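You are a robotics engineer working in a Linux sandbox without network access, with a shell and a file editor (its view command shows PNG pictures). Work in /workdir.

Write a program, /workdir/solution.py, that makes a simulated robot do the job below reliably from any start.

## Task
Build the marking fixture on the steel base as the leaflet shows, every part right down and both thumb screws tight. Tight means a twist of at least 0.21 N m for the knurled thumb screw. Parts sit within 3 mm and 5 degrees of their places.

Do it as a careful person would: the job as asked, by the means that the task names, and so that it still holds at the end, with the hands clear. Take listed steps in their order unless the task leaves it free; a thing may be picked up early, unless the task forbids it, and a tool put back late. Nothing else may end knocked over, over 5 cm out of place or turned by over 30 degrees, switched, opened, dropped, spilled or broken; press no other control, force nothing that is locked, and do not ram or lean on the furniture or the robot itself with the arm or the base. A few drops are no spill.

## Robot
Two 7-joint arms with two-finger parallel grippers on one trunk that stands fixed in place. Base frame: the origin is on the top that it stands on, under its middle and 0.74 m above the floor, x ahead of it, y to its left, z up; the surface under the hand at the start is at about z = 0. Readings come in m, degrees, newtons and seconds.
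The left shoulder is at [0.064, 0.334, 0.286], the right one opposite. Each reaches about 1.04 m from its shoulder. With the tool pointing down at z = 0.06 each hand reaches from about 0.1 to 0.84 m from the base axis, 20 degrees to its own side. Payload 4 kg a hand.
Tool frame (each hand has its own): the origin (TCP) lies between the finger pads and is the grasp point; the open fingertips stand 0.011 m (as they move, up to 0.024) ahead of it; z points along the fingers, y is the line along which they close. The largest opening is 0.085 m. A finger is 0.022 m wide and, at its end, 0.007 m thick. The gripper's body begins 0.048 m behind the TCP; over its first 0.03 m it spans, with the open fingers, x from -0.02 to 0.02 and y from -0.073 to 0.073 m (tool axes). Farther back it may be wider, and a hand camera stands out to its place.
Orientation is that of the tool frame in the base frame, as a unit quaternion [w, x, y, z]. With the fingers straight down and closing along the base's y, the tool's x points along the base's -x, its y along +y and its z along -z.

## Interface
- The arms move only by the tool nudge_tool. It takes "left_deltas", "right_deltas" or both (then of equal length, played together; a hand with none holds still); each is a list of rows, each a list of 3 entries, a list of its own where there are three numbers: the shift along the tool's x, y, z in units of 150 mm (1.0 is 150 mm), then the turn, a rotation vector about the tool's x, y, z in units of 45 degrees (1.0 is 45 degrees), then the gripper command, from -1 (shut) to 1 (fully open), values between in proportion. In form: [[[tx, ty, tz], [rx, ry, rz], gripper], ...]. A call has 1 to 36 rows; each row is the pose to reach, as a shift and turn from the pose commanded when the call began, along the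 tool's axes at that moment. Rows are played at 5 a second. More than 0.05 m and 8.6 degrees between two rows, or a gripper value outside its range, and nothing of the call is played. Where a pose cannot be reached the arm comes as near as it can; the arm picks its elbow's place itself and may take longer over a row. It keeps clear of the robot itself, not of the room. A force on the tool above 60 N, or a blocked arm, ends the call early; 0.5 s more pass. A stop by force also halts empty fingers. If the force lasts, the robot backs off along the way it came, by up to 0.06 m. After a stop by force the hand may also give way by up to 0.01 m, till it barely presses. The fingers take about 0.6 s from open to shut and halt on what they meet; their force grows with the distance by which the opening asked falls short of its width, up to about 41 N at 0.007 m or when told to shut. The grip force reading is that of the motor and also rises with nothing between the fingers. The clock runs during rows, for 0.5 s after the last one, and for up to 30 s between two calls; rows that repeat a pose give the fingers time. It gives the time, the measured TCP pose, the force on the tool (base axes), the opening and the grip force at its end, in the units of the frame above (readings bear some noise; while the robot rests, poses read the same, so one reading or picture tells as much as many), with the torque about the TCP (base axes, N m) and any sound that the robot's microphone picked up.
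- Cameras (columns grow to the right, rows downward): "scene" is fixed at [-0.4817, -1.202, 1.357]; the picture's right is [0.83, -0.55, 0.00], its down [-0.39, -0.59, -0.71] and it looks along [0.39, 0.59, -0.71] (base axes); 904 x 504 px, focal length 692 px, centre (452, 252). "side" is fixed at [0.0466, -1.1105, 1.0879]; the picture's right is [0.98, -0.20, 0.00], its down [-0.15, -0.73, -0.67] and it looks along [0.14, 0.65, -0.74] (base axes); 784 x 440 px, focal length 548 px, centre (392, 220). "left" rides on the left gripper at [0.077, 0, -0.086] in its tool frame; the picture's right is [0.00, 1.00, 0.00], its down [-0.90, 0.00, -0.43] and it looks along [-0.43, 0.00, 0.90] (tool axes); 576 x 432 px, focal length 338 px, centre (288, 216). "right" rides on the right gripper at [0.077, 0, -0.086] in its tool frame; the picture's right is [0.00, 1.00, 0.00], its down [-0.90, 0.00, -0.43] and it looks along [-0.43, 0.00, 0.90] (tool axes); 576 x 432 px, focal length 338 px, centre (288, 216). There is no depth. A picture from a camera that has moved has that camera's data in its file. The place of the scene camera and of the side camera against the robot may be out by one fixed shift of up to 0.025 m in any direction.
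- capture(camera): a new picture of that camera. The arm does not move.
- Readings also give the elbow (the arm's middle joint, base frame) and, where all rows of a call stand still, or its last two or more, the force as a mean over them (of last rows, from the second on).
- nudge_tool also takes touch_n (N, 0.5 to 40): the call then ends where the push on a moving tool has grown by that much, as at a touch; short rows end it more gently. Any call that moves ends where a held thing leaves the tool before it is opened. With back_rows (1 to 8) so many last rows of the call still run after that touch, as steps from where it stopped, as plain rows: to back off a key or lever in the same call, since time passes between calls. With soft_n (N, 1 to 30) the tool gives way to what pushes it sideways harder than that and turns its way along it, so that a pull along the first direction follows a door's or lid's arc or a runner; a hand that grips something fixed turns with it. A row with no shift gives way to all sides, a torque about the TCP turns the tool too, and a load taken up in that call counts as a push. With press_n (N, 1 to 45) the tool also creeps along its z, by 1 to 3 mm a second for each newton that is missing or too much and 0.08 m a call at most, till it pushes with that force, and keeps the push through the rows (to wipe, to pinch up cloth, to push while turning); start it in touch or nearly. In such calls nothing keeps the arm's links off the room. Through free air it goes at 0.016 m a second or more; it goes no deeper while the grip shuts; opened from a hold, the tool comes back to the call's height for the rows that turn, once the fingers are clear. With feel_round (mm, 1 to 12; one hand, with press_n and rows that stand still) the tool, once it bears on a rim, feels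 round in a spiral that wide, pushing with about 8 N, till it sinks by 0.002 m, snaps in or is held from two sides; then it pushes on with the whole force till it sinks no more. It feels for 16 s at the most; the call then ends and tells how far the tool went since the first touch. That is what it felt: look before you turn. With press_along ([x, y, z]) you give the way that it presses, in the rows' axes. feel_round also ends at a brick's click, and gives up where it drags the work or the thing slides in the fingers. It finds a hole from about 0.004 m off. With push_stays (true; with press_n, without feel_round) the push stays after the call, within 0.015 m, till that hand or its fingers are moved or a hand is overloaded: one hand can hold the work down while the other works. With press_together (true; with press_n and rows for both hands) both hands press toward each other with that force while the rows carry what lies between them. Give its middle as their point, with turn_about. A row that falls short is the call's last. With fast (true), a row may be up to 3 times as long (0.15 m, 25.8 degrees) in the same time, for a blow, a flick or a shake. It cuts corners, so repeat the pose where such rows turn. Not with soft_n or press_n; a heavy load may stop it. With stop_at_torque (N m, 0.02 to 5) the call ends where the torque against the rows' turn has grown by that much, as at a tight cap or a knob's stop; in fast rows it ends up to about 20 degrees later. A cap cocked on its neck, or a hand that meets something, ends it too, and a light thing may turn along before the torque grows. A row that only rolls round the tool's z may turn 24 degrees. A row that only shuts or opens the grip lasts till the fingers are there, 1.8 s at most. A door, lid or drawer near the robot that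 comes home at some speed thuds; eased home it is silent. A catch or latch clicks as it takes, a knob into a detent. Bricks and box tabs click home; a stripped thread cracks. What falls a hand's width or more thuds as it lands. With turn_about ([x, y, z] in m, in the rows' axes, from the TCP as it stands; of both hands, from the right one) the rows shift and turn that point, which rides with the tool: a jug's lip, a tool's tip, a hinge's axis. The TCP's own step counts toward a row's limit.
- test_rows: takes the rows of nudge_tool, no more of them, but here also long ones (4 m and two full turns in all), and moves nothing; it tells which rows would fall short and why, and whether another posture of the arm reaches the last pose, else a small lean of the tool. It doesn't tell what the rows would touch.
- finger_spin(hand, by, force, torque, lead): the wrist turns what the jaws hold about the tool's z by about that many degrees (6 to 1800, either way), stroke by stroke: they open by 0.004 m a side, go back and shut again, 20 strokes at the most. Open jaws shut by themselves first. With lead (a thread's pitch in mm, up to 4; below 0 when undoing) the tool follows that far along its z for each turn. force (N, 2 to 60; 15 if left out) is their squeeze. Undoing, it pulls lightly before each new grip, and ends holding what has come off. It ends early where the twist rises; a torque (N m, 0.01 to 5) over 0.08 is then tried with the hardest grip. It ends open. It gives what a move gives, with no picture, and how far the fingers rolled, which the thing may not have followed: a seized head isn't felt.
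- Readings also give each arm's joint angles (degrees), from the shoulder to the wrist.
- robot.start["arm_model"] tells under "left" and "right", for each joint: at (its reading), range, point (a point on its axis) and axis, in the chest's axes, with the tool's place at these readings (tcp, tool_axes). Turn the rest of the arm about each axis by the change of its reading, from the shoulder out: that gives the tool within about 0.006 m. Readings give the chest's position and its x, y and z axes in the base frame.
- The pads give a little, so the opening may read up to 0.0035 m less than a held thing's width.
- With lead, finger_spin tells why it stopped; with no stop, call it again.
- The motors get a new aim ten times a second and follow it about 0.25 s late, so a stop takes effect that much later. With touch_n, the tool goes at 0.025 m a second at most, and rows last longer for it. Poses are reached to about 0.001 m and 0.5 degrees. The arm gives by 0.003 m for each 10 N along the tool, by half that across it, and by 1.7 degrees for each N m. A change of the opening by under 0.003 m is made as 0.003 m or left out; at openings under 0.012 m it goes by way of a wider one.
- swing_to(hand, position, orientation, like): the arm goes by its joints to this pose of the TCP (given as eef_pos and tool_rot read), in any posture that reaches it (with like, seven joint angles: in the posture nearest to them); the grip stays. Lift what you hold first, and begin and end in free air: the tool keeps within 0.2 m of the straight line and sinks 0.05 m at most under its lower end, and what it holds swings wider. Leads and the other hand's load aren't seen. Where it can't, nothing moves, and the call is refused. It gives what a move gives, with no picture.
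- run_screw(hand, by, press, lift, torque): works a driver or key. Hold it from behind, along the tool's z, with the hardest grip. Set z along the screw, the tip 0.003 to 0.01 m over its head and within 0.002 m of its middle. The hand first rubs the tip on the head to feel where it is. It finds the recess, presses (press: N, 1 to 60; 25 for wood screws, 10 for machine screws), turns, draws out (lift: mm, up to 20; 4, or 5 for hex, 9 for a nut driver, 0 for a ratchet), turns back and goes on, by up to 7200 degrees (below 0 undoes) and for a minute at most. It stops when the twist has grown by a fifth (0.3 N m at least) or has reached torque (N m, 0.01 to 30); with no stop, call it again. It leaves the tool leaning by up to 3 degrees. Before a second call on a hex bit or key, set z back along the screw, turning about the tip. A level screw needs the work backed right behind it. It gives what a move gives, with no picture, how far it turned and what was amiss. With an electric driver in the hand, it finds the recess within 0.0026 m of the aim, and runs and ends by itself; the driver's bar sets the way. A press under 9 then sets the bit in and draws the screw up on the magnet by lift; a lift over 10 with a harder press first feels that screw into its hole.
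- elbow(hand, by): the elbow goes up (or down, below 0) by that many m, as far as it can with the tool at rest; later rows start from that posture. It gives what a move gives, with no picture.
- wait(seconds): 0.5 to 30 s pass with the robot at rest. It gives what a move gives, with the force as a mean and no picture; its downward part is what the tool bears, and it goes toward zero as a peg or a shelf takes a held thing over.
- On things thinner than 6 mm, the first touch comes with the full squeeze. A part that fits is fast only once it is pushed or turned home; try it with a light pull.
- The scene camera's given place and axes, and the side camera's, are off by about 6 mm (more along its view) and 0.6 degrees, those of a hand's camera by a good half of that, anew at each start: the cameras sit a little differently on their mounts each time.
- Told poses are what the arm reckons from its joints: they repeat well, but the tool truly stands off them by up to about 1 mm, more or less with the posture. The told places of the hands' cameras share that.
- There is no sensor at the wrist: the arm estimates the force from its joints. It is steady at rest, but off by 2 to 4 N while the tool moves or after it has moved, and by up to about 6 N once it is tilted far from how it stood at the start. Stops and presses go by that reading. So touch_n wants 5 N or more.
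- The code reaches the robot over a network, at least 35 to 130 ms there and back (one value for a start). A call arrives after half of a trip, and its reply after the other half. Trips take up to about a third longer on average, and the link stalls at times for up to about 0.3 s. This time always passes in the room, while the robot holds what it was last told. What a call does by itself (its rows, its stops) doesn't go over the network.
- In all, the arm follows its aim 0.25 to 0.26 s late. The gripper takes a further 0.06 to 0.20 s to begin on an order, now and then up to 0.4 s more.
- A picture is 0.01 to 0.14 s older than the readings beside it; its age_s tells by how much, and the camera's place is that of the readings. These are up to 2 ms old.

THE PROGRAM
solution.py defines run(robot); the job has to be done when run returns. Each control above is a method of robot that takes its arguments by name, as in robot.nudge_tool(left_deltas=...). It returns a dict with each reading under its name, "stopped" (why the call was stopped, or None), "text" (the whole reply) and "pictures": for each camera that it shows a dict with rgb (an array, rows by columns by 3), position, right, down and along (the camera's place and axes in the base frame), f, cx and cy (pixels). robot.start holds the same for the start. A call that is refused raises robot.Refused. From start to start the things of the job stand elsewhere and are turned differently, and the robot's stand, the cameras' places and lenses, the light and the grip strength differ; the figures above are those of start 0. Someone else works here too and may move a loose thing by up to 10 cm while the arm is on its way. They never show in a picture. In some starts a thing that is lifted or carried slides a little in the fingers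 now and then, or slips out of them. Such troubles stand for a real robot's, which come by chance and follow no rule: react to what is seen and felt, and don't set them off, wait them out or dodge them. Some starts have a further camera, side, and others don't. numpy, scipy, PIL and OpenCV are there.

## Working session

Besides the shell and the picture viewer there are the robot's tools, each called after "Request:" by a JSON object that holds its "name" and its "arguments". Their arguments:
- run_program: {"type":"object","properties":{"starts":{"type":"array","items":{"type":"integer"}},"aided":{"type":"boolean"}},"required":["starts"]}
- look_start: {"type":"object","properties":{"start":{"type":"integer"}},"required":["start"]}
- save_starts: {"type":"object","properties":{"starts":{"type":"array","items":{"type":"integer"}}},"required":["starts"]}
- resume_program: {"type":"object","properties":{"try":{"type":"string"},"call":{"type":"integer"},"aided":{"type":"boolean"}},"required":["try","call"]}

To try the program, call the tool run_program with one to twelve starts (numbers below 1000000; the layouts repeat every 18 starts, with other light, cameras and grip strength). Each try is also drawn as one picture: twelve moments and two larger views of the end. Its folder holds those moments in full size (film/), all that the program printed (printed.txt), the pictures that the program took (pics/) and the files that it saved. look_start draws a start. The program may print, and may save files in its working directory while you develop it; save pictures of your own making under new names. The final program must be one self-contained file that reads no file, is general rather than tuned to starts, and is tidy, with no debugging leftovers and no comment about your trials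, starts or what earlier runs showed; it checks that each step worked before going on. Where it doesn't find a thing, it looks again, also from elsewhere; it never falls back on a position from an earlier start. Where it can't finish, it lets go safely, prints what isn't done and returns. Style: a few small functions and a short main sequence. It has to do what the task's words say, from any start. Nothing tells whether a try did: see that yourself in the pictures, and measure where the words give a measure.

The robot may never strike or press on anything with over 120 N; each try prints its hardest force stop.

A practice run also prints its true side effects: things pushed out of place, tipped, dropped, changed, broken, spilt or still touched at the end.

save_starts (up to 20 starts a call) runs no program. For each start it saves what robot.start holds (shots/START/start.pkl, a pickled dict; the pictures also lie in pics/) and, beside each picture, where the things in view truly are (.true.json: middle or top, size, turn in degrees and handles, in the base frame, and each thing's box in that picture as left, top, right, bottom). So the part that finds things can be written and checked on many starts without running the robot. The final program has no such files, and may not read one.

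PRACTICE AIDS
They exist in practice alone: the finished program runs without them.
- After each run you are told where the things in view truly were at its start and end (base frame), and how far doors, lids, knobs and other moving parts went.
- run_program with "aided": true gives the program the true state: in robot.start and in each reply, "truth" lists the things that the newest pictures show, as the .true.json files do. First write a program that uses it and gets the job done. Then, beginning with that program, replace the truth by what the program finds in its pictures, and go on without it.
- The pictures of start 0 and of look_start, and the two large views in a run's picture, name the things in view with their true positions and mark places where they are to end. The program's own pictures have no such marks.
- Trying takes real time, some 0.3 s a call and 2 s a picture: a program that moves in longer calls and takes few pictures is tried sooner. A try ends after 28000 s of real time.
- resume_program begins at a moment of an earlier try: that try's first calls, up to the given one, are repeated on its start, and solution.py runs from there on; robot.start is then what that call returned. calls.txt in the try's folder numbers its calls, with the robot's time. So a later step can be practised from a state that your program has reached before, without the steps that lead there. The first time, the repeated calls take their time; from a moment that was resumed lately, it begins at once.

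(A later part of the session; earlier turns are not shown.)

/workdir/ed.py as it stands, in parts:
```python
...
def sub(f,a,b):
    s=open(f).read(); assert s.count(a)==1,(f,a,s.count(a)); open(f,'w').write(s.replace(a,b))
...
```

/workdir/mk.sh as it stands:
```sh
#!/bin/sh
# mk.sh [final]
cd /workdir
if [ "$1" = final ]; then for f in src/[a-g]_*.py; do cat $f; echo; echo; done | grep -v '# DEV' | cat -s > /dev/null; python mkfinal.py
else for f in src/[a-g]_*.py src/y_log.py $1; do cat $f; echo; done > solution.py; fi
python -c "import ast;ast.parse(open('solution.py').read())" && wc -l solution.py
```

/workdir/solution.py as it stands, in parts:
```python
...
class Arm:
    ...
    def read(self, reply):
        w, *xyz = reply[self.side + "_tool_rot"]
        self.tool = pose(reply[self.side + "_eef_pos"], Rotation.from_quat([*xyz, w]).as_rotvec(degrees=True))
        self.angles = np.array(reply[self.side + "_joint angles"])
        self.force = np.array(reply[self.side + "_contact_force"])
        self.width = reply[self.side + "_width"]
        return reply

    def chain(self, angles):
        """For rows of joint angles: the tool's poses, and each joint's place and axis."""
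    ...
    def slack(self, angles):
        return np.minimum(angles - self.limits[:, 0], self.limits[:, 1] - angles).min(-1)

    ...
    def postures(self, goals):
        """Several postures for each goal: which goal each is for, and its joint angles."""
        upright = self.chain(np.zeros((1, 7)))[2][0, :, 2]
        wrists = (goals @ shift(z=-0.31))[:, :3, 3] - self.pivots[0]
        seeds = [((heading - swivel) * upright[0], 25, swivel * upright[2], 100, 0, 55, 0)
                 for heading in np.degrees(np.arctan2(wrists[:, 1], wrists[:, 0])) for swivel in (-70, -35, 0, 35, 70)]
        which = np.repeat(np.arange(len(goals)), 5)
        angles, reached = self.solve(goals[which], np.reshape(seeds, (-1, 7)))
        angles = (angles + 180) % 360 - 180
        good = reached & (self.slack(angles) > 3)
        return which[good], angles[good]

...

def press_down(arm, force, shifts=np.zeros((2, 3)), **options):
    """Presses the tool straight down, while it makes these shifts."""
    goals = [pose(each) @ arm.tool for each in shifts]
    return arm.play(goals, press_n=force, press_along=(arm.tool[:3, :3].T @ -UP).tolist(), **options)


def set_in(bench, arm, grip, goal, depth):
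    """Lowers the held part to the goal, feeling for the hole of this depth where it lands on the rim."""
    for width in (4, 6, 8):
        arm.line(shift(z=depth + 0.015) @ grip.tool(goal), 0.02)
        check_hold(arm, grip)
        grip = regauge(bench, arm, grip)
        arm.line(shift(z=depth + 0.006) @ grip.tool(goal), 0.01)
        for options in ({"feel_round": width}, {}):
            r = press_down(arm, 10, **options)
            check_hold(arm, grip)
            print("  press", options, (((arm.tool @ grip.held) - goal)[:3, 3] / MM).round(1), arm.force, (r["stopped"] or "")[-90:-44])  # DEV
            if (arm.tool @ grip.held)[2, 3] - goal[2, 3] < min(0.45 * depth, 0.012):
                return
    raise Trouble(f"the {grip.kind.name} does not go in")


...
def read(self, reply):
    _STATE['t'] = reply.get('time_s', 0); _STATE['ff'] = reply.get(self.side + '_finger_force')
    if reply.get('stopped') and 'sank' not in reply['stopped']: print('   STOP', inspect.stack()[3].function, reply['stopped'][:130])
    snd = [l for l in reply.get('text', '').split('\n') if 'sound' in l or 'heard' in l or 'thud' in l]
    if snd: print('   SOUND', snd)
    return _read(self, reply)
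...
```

```bash
cd /workdir && cat src/d_*.py
```

```text
# ---------------------------------------------------------------- seeing

FLOORS = (0.016, 0.018, 0.028)


def disc(width):
    return cv2.getStructuringElement(cv2.MORPH_ELLIPSE, (2 * int(width / 2) + 1,) * 2)


class View:
    """A picture from a hand's camera: its colours, and which of its pixels the robot itself leaves free."""

    def __init__(self, picture, arm, robot_balls):
        self.arm, self.focal = arm, picture["f"]
        self.middle = np.array([picture["cx"], picture["cy"]]) - 0.5
        self.told = pose(picture["position"], rotvec(np.array([picture[k] for k in ("right", "down", "along")]).T))
        self.rgb = cv2.GaussianBlur(picture["rgb"].astype(np.float32), (0, 0), 0.7)
        red, green, blue = np.moveaxis(np.log(self.rgb + 4), -1, 0)
        tint = np.dstack([red - green, blue - green, green])
        bench = tint[(tint[..., 0] < -0.12) & (tint[..., 1] < -0.05) & (green > 4)]
        if len(bench) > 5000:
            arm.bench_tint = np.median(bench[bench[:, 0] < np.percentile(bench[:, 0], 20) + 0.07], axis=0)
        self.masks = {colour: cv2.inRange(tint - arm.bench_tint, *colour) for colour in (STEEL, GREY, BRASS, WOOD, ORANGE, BLUE)}
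        free = np.full(green.shape, 255, np.uint8)
        free[-12:] = 0
        for pixel, depth, radius in zip(*self.project(robot_balls[:, :3]), robot_balls[:, 3]):
            if depth > 0.03:
                cv2.circle(free, pixel.astype(int).tolist(), int(self.focal * (1.1 * radius + 2 * MM) / depth), 0, -1)
        self.free = self.telling = cv2.morphologyEx(free, cv2.MORPH_OPEN, np.ones((25, 25)))

    @property
    def camera(self):
        return self.told @ pose(self.arm.mount_error[:3], np.degrees(self.arm.mount_error[3:]))

    @property
    def eye(self):
        return self.told[:3, 3] + self.told[:3, :3] @ self.arm.mount_error[:3]

    def project(self, points):
        """The pixels and the depths of these points."""
        camera = self.camera
        local = (points - camera[:3, 3]) @ camera[:3, :3]
        return self.middle + self.focal * local[..., :2] / np.maximum(local[..., 2:], 1e-3), local[..., 2]

    def sample(self, points, *images):
        """Each image's values where these points lie in it; 0 beyond its borders."""
        pixels = self.project(points.reshape(-1, 3))[0].astype(np.float32)
        rows = np.resize(pixels, (len(pixels) // 256 + 1, 256, 2))
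        values = [cv2.remap(image, rows, None, cv2.INTER_LINEAR).reshape(-1, *image.shape[2:]) for image in images]
        return [each[:len(pixels)].reshape(points.shape[:-1] + each.shape[1:]) for each in values]

    def sees(self, points, scene):
        seen = self.sample(points, self.free)[0] == 255
        seen[seen] = ~scene.hides(self.eye, points[seen])
        return seen

    def votes(self, colour, points):
        """For each point: whether its pixel has this colour, and whether it tells anything."""
        has, tells = self.sample(points, self.masks[colour], self.telling)
        return np.stack([np.minimum(has, tells), tells], -1) / np.float32(255)

    def covered(self, solid, grow):
        """The pixels that show this solid, grown by so much."""
        rows, columns = self.free.shape
        pixels = np.dstack(np.meshgrid(np.arange(1.5, columns, 4), np.arange(1.5, rows, 4)))
        rays = np.dstack([(pixels - self.middle) / self.focal, np.ones(pixels.shape[:2])])
        hidden = np.array([solid.hides(self.eye, points, grow) for points in np.split(apply(self.camera, 3 * rays.reshape(-1, 3)), 4)])
        return cv2.resize(hidden.reshape(pixels.shape[:2]).astype(np.uint8) * 255, (columns, rows), interpolation=cv2.INTER_NEAREST)

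    def ignore(self, solid):
        self.telling = self.telling & ~self.covered(solid, 3 * MM)

    def discount(self, ground, known, fixture):
        """Leaves out all but the ground, and what is known on it; on the fixture, grey counts only within a new outline."""
        known, pixel = self.covered(known, 4 * MM), length(self.eye - fixture.middle()) / self.focal
        self.telling = self.free & self.covered(ground, 0) & ~known
        shades = np.log(self.rgb[..., 1] + 20)
        sharp = cv2.inRange(cv2.morphologyEx(shades, cv2.MORPH_GRADIENT, disc(3)), 0.09, 9) & self.free & ~known
        middles, ways = fixture.lines(self.eye)
        pixels, depths = self.project(middles[:, None, None] + np.linspace((-1, -0.9), (0.9, 1), 20)[..., None] * ways[:, None, None])
        cv2.polylines(sharp, pixels[depths.min(-1) > 0.05].astype(np.int32), False, 0, int(4 * MM / pixel) + 4)
        outlined = cv2.morphologyEx(cv2.morphologyEx(sharp, cv2.MORPH_OPEN, np.ones((2, 2))), cv2.MORPH_CLOSE, disc(0.04 / pixel))
        counts = outlined | ~self.covered(fixture, 4 * MM)
        self.masks.update({colour: self.masks[colour] & counts for colour in (STEEL, GREY)})


def coloured_share(colour, points, middles, views, scene):
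    """For rows of points, each about one of the middles: how much the views agree that they have this colour."""
    sums = np.zeros(points.shape[:-1] + (2,), np.float32)
    for view in views:
        seen = view.sees(middles, scene)
        sums[seen] += view.votes(colour, points[seen])
    return (sums[..., 0] / (sums[..., 1] + 0.2)) ** 1.5


def probes(kind, frame):
    """Points where the kind shows its colour in this pose, and as many in a band around them."""
    solid, chance = kind.coloured.at(frame), np.random.default_rng(0)
    sizes = solid.halves.prod(1) ** (1 if kind.mirrors else 0.5)
    which = chance.choice(len(sizes), 1500, p=sizes / sizes.sum())
    inner = apply(solid.frames[which], (solid.halves[which] * chance.uniform(-1, 1, (1500, 3)))[:, None])[:, 0]
    inner = inner[solid.distance(inner) < 0]
    if kind.mirrors:
        inner = inner[~solid.hides(10 * UP, inner + 3 * MM * UP, 0)]
    band = 4 * MM + solid.halves.max() / 12
    around = np.resize(inner, (500, 3)) + band * unit(chance.normal(size=(500, 3)) * (1, 1, 0))
    outer = around[~solid.hides(10 * UP, around - 0.1 * UP, band / 3)]
    return np.array([np.resize(inner, (48, 3)), np.resize(outer, (48, 3))])


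def sweep(kind, stances, places, views, scene):
    """For each stance at each place: how well the kind's colour fills its shape and ends there."""
    scores = []
    for stance in stances:
        points = probes(kind, stance)
        shares = coloured_share(kind.colour, points + places[:, None, None], points[0].mean(0) + places, views, scene).mean(-1)
        scores.append(shares[:, 0] - shares[:, 1])
    return np.array(scores)


def match(thing, view, scene, reach):
    """The thing's edge points in view: their places, the way across each, how far off an edge shows, how strongly, and the pixel's size."""
    points, ways = (thing.kind.solid + thing.kind.marks).at(thing.frame).edges(view.eye)
    across = np.cross(unit(points - view.eye), ways)
    seen = view.sees(points, scene + thing.solid()) & (length(across) > 0.15)
    points, across = points[seen], unit(across[seen])
    pixel = length(thing.frame[:3, 3] - view.eye) / view.focal
    steps = np.arange(-int(4 * max(reach / pixel, 1.5)) - 3, int(4 * max(reach / pixel, 1.5)) + 4) * pixel / 4
    colours, free = view.sample(points[:, None] + steps[:, None] * across[:, None], view.rgb, view.free)
    slopes = length(colours[:, 6:] - colours[:, :-6]) / (15 + 0.1 * colours.mean((1, 2)))[:, None]
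    peaks = np.where((slopes[:, 1:-1] >= slopes[:, 2:]) & (slopes[:, 1:-1] >= slopes[:, :-2]), slopes[:, 1:-1], 0)
    best = (np.sqrt(peaks) * (1 - 0.6 * (steps[4:-4] / steps[-4]) ** 2)).argmax(1)
    strength, free = np.minimum(peaks[np.arange(len(best)), best], 1), free.min(1) == 255
    return points[free], across[free], steps[4:-4][best][free], strength[free], pixel


def motion(points, across, frame):
    """How far each point moves across its edge for small shifts along the frame's axes and turns about them."""
    return np.hstack([across @ frame[:3, :3], np.cross(points - frame[:3, 3], across) @ frame[:3, :3]])


def fit(thing, views, scene, slack, axes=np.eye(4), reach=5 * MM, calibrate=None):
    """Moves the thing till its edges lie on those in the views, and tells which share of them does.

    Slack is how far it may be off along the axes (mm) and about them (degrees).
    With an arm to calibrate, the way that its camera is mounted is fitted too."""
    slack = np.r_[np.multiply(slack[:3], MM), np.radians(slack[3:]), np.repeat([3 * MM, 0.007] if calibrate else [1e-9] * 2, 3)]
    change, start = np.r_[np.zeros(6), calibrate.mount_error if calibrate else np.zeros(6)], thing.frame
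    pivot = pose(thing.middle(), rotvec(axes))
    for reach in reach * np.array([1, 0.8, 0.6, 0.4, 0.3, 0.2, 0.2]):
        rows, offs, strengths, pixels = [], [], [], []
        for view in views:
            points, across, off, strength, pixel = match(thing, view, scene, reach)
            rows.append(np.hstack([motion(points, across, pivot), -motion(points, across, view.told)]) / pixel)
            offs.append(off / pixel), strengths.append(strength), pixels.append(np.full(len(off), pixel))
        rows, offs, strengths, pixels = (np.concatenate(each) for each in (rows, offs, strengths, pixels))
        step, spread = np.zeros(12), np.maximum(0.4 * reach / pixels, 0.5)
        for _ in range(6):
            weights = strengths / (1 + ((rows @ step - offs) / spread) ** 2) / spread ** 2 / 4
            step = np.linalg.solve(rows.T * weights @ rows + np.diag(slack ** -2), rows.T * weights @ offs - change / slack ** 2)
        change += step
        thing.frame = pivot @ pose(change[:3], np.degrees(change[3:6])) @ inverse(pivot) @ start
        if calibrate:
            calibrate.mount_error = change[6:]
    return (strengths * (abs(rows @ step - offs) < np.maximum(1, 0.7 * MM / pixels))).sum() / (len(offs) + 10)


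def leanings(kind, tilts, stride, lift=0.0):
    """Poses of a part that rests over the origin, leaning by these angles to all sides."""
    frames = [turn(z=heading) @ turn(y=lean) for lean in tilts for heading in np.linspace(
        0, 360, 1 + int((np.sin(np.radians(lean)) if kind.is_round else 1) * 359 / stride), endpoint=False)]
    return [shift(*-kind.coloured.at(frame).middle()[:2], lift - kind.solid.at(frame).lowest()) @ frame for frame in frames]


def grid(middle, reach, stride, scene=Solid()):
    """Places about the middle, on the bench or on the flat things of the scene."""
    xs, ys = (np.arange(at - span, at + span + stride / 2, stride) for at, span in zip(middle, np.broadcast_to(reach, 2)))
    flat = np.dstack(np.meshgrid(xs, ys, [0.0])).reshape(-1, 3)
    return flat + UP * np.max([height * (scene.distance(flat + (height - MM) * UP) < 0) for height in FLOORS], 0)[:, None]


def colour_match(thing, views, scene):
    """The share of the thing's outline that has its colour in the views, less that share just beside it."""
    (inner, outer), sums = probes(thing.kind, thing.frame), np.zeros((2, 2))
    for view in views:
        for total, points in zip(sums, (inner, outer[~thing.solid().hides(view.eye, 2 * outer - view.eye, MM)])):
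            total += view.votes(thing.kind.colour, points[view.sees(points, scene)]).sum(0)
    return sums[0, 0] / (sums[0, 1] + 10) - sums[1, 0] / (sums[1, 1] + 5)


def upturned(kind, frame):
    """The same pose, with a round part's x axis in the upright plane through its own axis."""
    return frame @ turn(z=np.degrees(np.arctan2(frame[2, 1], frame[2, 0]))) if kind.is_round else frame


def straighten(thing):
    """Takes the thing to stand or lie straight if it nearly does, and tells whether it does."""
    axes = upturned(thing.kind, thing.frame)[:3, :3].T
    top = max([*axes, *-axes], key=lambda axis: axis[2])
    lean = np.cross(top, UP)
    is_straight = length(lean) < max(2.5 * MM / length(thing.kind.solid.edges()[0] - thing.kind.solid.middle()).max(), 0.04)
    if is_straight:
        thing.frame = turned_about(thing.middle(), np.degrees(lean)) @ thing.frame
    return is_straight


def settle(thing, scene):
    """Lets the thing rest on what is under it, unless it stands in a hole."""
    gap = min(thing.solid().lowest(), scene.distance(thing.solid().edges()[0]).min())
    if gap > -4.5 * MM:
        thing.frame = shift(z=-gap) @ thing.frame
    return gap > -4.5 * MM


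def rate(thing, views, scene):
    """Fits the thing, and rates it by its edges, its colour and how likely its pose is."""
    kind, is_straight = thing.kind, True
    if not kind.is_round:
        support = fit(thing, views, scene, (30, 30, 3, 0.1, 0.1, 10), reach=3 * MM + kind.size / 12)
    if kind.holds:
        fit(thing, views, scene, (5, 5, 3, 10, 10, 10))
        is_straight = straighten(thing)
        rests = not kind.levels and settle(thing, scene)
        support = fit(thing, views, scene, (5, 5, 0.05 if rests else 3, *[0.1 if is_straight else 2] * 2, 10), reach=4 * MM)
    core = (thing.solid().edges()[0] + thing.middle()) / 2
    buried = (scene.distance(core[core[:, 2] > thing.middle()[2]]) < -MM).mean()
    sunk = max(0, -thing.solid().lowest() / MM - 2) / 20
    odd = 0.05 * (not is_straight) + 0.05 * (kind is not SCREW and min(tilt(thing.frame @ each) for each in kind.turns) > 60)
    colour = colour_match(thing, views, scene)
    thing.dbg = (round(float(support), 2), round(float(colour), 2), round(float(buried + sunk), 2))  # DEV
    thing.rating = (support + colour) / 2 - buried - sunk - odd
    return thing.rating


def witnesses(thing, views, scene, share):
    """The nearest few views that show at least this share of the thing."""
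    points = probes(thing.kind, thing.frame)[0]
    views = [view for view in views if view.sees(points, scene).mean() > share]
    return sorted(views, key=lambda view: length(view.eye - points.mean(0)))[:5]


def confirm(thing, views, scene):
    """How well the views show the thing where it is thought to be."""
    trial, views = Thing(thing.kind, thing.frame), witnesses(thing, views, scene, 0.3)
    return (fit(trial, views, scene, (2, 2, 1, 1, 1, 1), reach=3 * MM) + colour_match(trial, views, scene)) / 2 if views else 0


def twins(kind, frame):
    middle = kind.coloured.middle()
    return [frame @ turned_about(middle, rotvec(twin)) for twin in kind.twins]


def guesses(kind, frame, views, scene):
    """The poses that a match of the kind's colour at about this pose may stand for."""
    if not kind.is_round:
        slides = kind.size * np.array([0, 0.2, -0.2] if kind.levels else [0])
        return [twin @ shift(y=slide) for twin in twins(kind, frame) for slide in slides]
    places, chosen = grid(kind.coloured.at(frame).middle(), 9 * MM, 3 * MM, scene), []
    for stances in [leanings(kind, [lean], 20) for lean in range(0, 181, 30)] + [leanings(kind, [0], 30, -0.012)]:
        scores = sweep(kind, stances, places, views, scene)
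        best = np.argsort(-scores.max(1))
        for index in [best[0], *[i for i in best if stances[i][:3, 2] @ stances[best[0]][:3, 2] < 0.8][:1]]:
            chosen.append(pose(places[scores[index].argmax()]) @ stances[index])
    return chosen


def identify(kind, frame, views, scene):
    """The thing that a match of its colour at about this pose most likely stands for."""
    def best(frames, count):
        return sorted((Thing(kind, each) for each in frames), key=lambda thing: -rate(thing, views, scene))[:count]

    views = witnesses(Thing(kind, frame), views, scene, 0.3)
    if not views:
        return Thing(kind, frame, 0)
    things = best(guesses(kind, frame, views, scene), 4)
    if things[0].rating > 0.3 and not kind.levels:
        things = best([thing.frame for thing in things], 1)
        things = best(twins(kind, things[0].frame), 1)
    return things[0]


def likely_places(kind, stances, places, views, scene):
    """Those of the places where the kind's colour shows at the height that it would have in one of the stances."""
    heights = np.unique([probes(kind, stance)[0][:, 2].mean().round(3) for stance in stances[::len(stances) // 5]])
    points = places[:, None] + heights[:, None] * UP
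    points = points[np.any([view.votes(kind.colour, points)[..., 0].any(1) for view in views], 0)]
    shares = [coloured_share(kind.colour, some, some[:, -1], views, scene).max(1) for some in np.array_split(points, 10)]
    return points[np.concatenate(shares) > 0.3, 0] - heights[0] * UP


def distinct(things):
    """The likely ones of these things, the surest first, without those that lie in a surer one."""
    kept = []
    for thing in sorted(things, key=lambda thing: -thing.rating):
        if thing.rating > 0.3 and union(other.solid() for other in kept).distance(probes(thing.kind, thing.frame)[0]).min() > 0:
            kept.append(thing)
    return kept


def find(kind, wanted, views, scene, middle, reach):
    """The things of this kind that the views seem to show within reach of the middle, the surest first."""
    stride = 3 * MM + kind.coloured.halves.max() / 30
    if kind.levels:
        stances = [stance for level in kind.levels for stance in leanings(kind, [0], 4, level * MM)[:45]]
    else:
        stances = leanings(kind, (0, 90), 30) + leanings(kind, [0], 30, -0.012)
    places = likely_places(kind, stances, grid(middle, reach, stride, Solid() if kind.levels else scene), views, scene)
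    scores, found = sweep(kind, stances, places, views, scene), []
    for _ in range(wanted + (2 if kind.levels else 7)):
        if (scores > 0.2).any() and sum(thing.rating > 0.7 for thing in found) < wanted:
            stance, place = np.unravel_index(scores.argmax(), scores.shape)
            found = distinct(found + [identify(kind, pose(places[place]) @ stances[stance], views, scene)])
            scores[:, length((places - places[place])[:, :2]) < 5 * stride] = 0
    return found
```

```bash
cd /workdir && cat ed.py && cat t_mv.py && cat t_rand.py && cat tr.sh && ls runs | tail -5
```

```text
A,B,C,D,E_,F,G,Y=('/workdir/src/'+n+'.py' for n in('a_geometry','b_arm','c_things','d_vision','e_bench','f_grips','g_skills','y_log'))
def sub(f,a,b):
    s=open(f).read(); assert s.count(a)==1,(f,a,s.count(a)); open(f,'w').write(s.replace(a,b))
def between(f,a,b,new):
    s=open(f).read(); i=s.index(a); j=s.index(b,i) if b else len(s); open(f,'w').write(s[:i]+new+s[j:])
"""t_mv.py RUN VIEW KIND : plans the move for the logged state"""
from lg import *
exec(open('src/g_skills.py').read())
for spec in sys.argv[1:]:
    run,i,name=spec.split(':'); L=Log(run); b=L.bench(int(i)); kind=[k for k in K.values() if name in k.name and k.holds][0]
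    step=[s for s in STEPS if s.kind is kind][sum(t.mounted for t in b.things if t.kind is kind)]
    for part in b.loose(kind):
        t0=time.time()
        try:
            m,d=choose_move(b,part,step.seat(b.things[0].frame)); g=m.grip
            if not g: m,o=dragging_move(b,part); print(spec,"drag",m.cost,m.arm.side,o,m.pick.frame[:3,3]); continue
            print(spec,centre(part).round(3),round(tilt(part.frame)),'direct' if d else 'ASIDE', f"C{m.cost:.2f} {m.arm.side} g{g.cost:.2f} c{m.pick.cost:.2f}/{m.place.cost:.2f} lean{180 - tilt(g.tool(m.pick.frame)):.0f}/{180 - tilt(g.tool(m.place.frame)):.0f} {time.time()-t0:.0f}s")
        except Trouble as e: print(spec,centre(part).round(3),round(tilt(part.frame)),e,f'{time.time()-t0:.0f}s')
"""random dropped poses through the planner"""
from t_plan import *
rng=np.random.default_rng(int(sys.argv[1]))
import os; ONLY=os.environ.get('ONLY','').split()
def sample(b,part):
    room=b.room(part)+ARM_FEET; k=part.kind
    while True:
        lean=rng.choice({DOWEL:[90],PIN:[90,90,90,180],SCREW:[90,90,180],SPIGOT:[180,30,30],POST:[90]}[k])
        rot=turn(z=rng.uniform(0,360))@turn(y=lean)@turn(z=rng.choice([0,90,180,270])); xy=b.middle[:2]+rng.uniform(-1,1,2)*(0.16,0.3)
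        p=grid(xy,0,1,room)[0]; s=k.solid.at(rot); f=pose(p-s.middle()*(1,1,0))@shift(z=-s.lowest()+2e-4)@rot
        pts=k.solid.at(f).edges()[0]
        if room.distance(pts).min()<0: continue
        if k.is_round and lean==90 and rng.random()<0.6:
            way=np.cross(f[:3,2],UP)*MM
            for n in range(120):
                if room.distance(pts+way*(n+1)).min()<0: return pose(way*n)@f
                if grid(xy+way[:2]*(n+1),0,1,room)[0][2]<p[2]: break
            continue
        return f
for L in map(int,sys.argv[2:]):
  b,base=mkbench(L)
  for i,step in enumerate(STEPS):
    if not b.loose(step.kind): continue
    part=b.loose(step.kind)[0]; seat=step.seat(base.frame)
    if step.kind in SMALL:
        part.frame=f0=sample(b,part); s=f'L{L} {i} {step.kind.name[-6:]} {((part.middle()-b.middle)/MM).round()} t{tilt(part.frame):.0f} h{np.degrees(np.arctan2(f0[1,2],f0[0,2])):.0f}'; t0=time.time()
        ds=sorted((round(t.solid().distance(part.solid().edges()[0]).min()/MM),t.kind.name[-6:]) for t in b.things if t is not part); s+=str([d for d in ds if d[0]<45][:3])+f" feet{(ARM_FEET+MAST).distance(part.middle())/MM:.0f}"
        if ONLY and f'{L}.{i}' not in ONLY: part.frame=seat@shift(z=-0.006*(step.kind is SCREW)); part.mounted=True; continue
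        try:
          for k in range(7):
            p,ok=choose_move(b,part,seat)
            if not p.arm: m,o=dragging_move(b,part); part.frame=pose(o)@part.frame; s+=f' DRAG{(o/MM).round()[:2]}'; continue
            s+=f' {p.cost:.1f}'+'e'*int(p.grip.width>0.029 and part.kind is not SPIGOT)
            if ok: break
            part.frame=p.place.frame; s+=f">t{tilt(part.frame):.0f}"
          else: s+=' LOOP'
        except Trouble: s+=' NONE'
        print(s,f'{time.time()-t0:.0f}s',flush=True)
    part.frame=seat@shift(z=-0.006*(step.kind is SCREW)); part.mounted=True
#!/bin/sh
# tr.sh RUN : the notable lines of a trace
awk '/^  press \{.feel_round.: 4\}/&&/sank/{next} /^  held 0\.[6-9]/{next} /^  hover 0\.[5-9]/{next} /^  seated True/{next} /^ done/{next} /^  spun/{next} /^ cal.*True/{next} /new \[\]$/{next} {print}' runs/$1/trace.txt | sed "s/ cpu[0-9]*//; s/'//g" | cut -c1-${2:-170}
024_start46
024_start47
024_start52
024_start53
025_start47
```

```bash
cd /workdir && python - <<'E'
from ed import *
sub(B,'''        good = reached & (self.slack(angles) > 3)
''','''        x, y, _ = self.chain(angles)[1][:, 3].T
        behind_mast = (x < -0.12) & (self.sign * y < 0.15)
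        good = reached & (self.slack(angles) > 3) & ~behind_mast
''')
E
./mk.sh; cat > mkfinal.py <<'E'
import glob, re, ast
src = "\n\n\n".join(open(f).read().strip("\n") for f in sorted(glob.glob('/workdir/src/[a-g]_*.py'))) + "\n"
src = "".join(l for l in src.splitlines(True) if '# DEV' not in l)
src = src.replace("r = press_down(", "press_down(")
ast.parse(src)
open('/workdir/solution.py', 'w').write(src)
E
sed -i 's#then for f.*python mkfinal.py#then python mkfinal.py#' mk.sh; cat mk.sh; ./mk.sh final; python -m pyflakes solution.py 2>&1 | head; awk 'length>130' solution.py | wc -l; ./mk.sh; ./tr.sh 025_start47 | tail -30
```

```text
1574 solution.py
#!/bin/sh
# mk.sh [final]
cd /workdir
if [ "$1" = final ]; then python mkfinal.py
else for f in src/[a-g]_*.py src/y_log.py $1; do cat $f; echo; done > solution.py; fi
python -c "import ast;ast.parse(open('solution.py').read())" && wc -l solution.py
1473 solution.py
python3.13: No module named pyflakes
9
1574 solution.py
feet gap 0.009372685983729867 [-82.3  41.8 -28.2 130.1   3.5  54.9 -24.7] (array([0.07]), array([0.009]))
every row is in reach
time_s: 259.6
left_eef_pos: [0.2502, 0.3285, 0.7806]
left_tool_rot: [-0.002, 0.866, 0.0, 0.5]
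left_contact_force: [1.1, 0.9, 0.0]
left_torque: [-0.03, 0.26, -0.07]
left_width: 0.0852
left_finger_force: 0.1
left_joint angles: [-0.6, -29.9, 0.0, 54.8, -0.3, 95.2, 0.4]
left_elbow: [-0.1501, 0.3329, 0.65]
right_eef_pos: [0.1446, -0.3548, 0.0456]
right_tool_rot: [-0.231, 0.733, -0.562, -0.306]
right_contact_force: [-0.8, 1.4, -1.0]
right_torque: [0.15, 0.06, 0.09]
right_width: 0.0236
right_finger_force: 0.1
right_joint angles: [-77.9, 50.1, -25.3, 138.2, 6.7, 38.3, -28.7]
right_elbow: [0.122, -0.645, 0.5581]
right hand out of reach, approached as far as the arm can: row 15 (row 15: the arm would 
[-0.    -0.003  0.003] [-77.9  50.1 -25.3 138.2   6.7  38.3 -28.7] 0.009681302967030202
[-0.011  0.025  0.017  0.   ] (array([0.073]), array([0.01]))
END [t260 v0]
```

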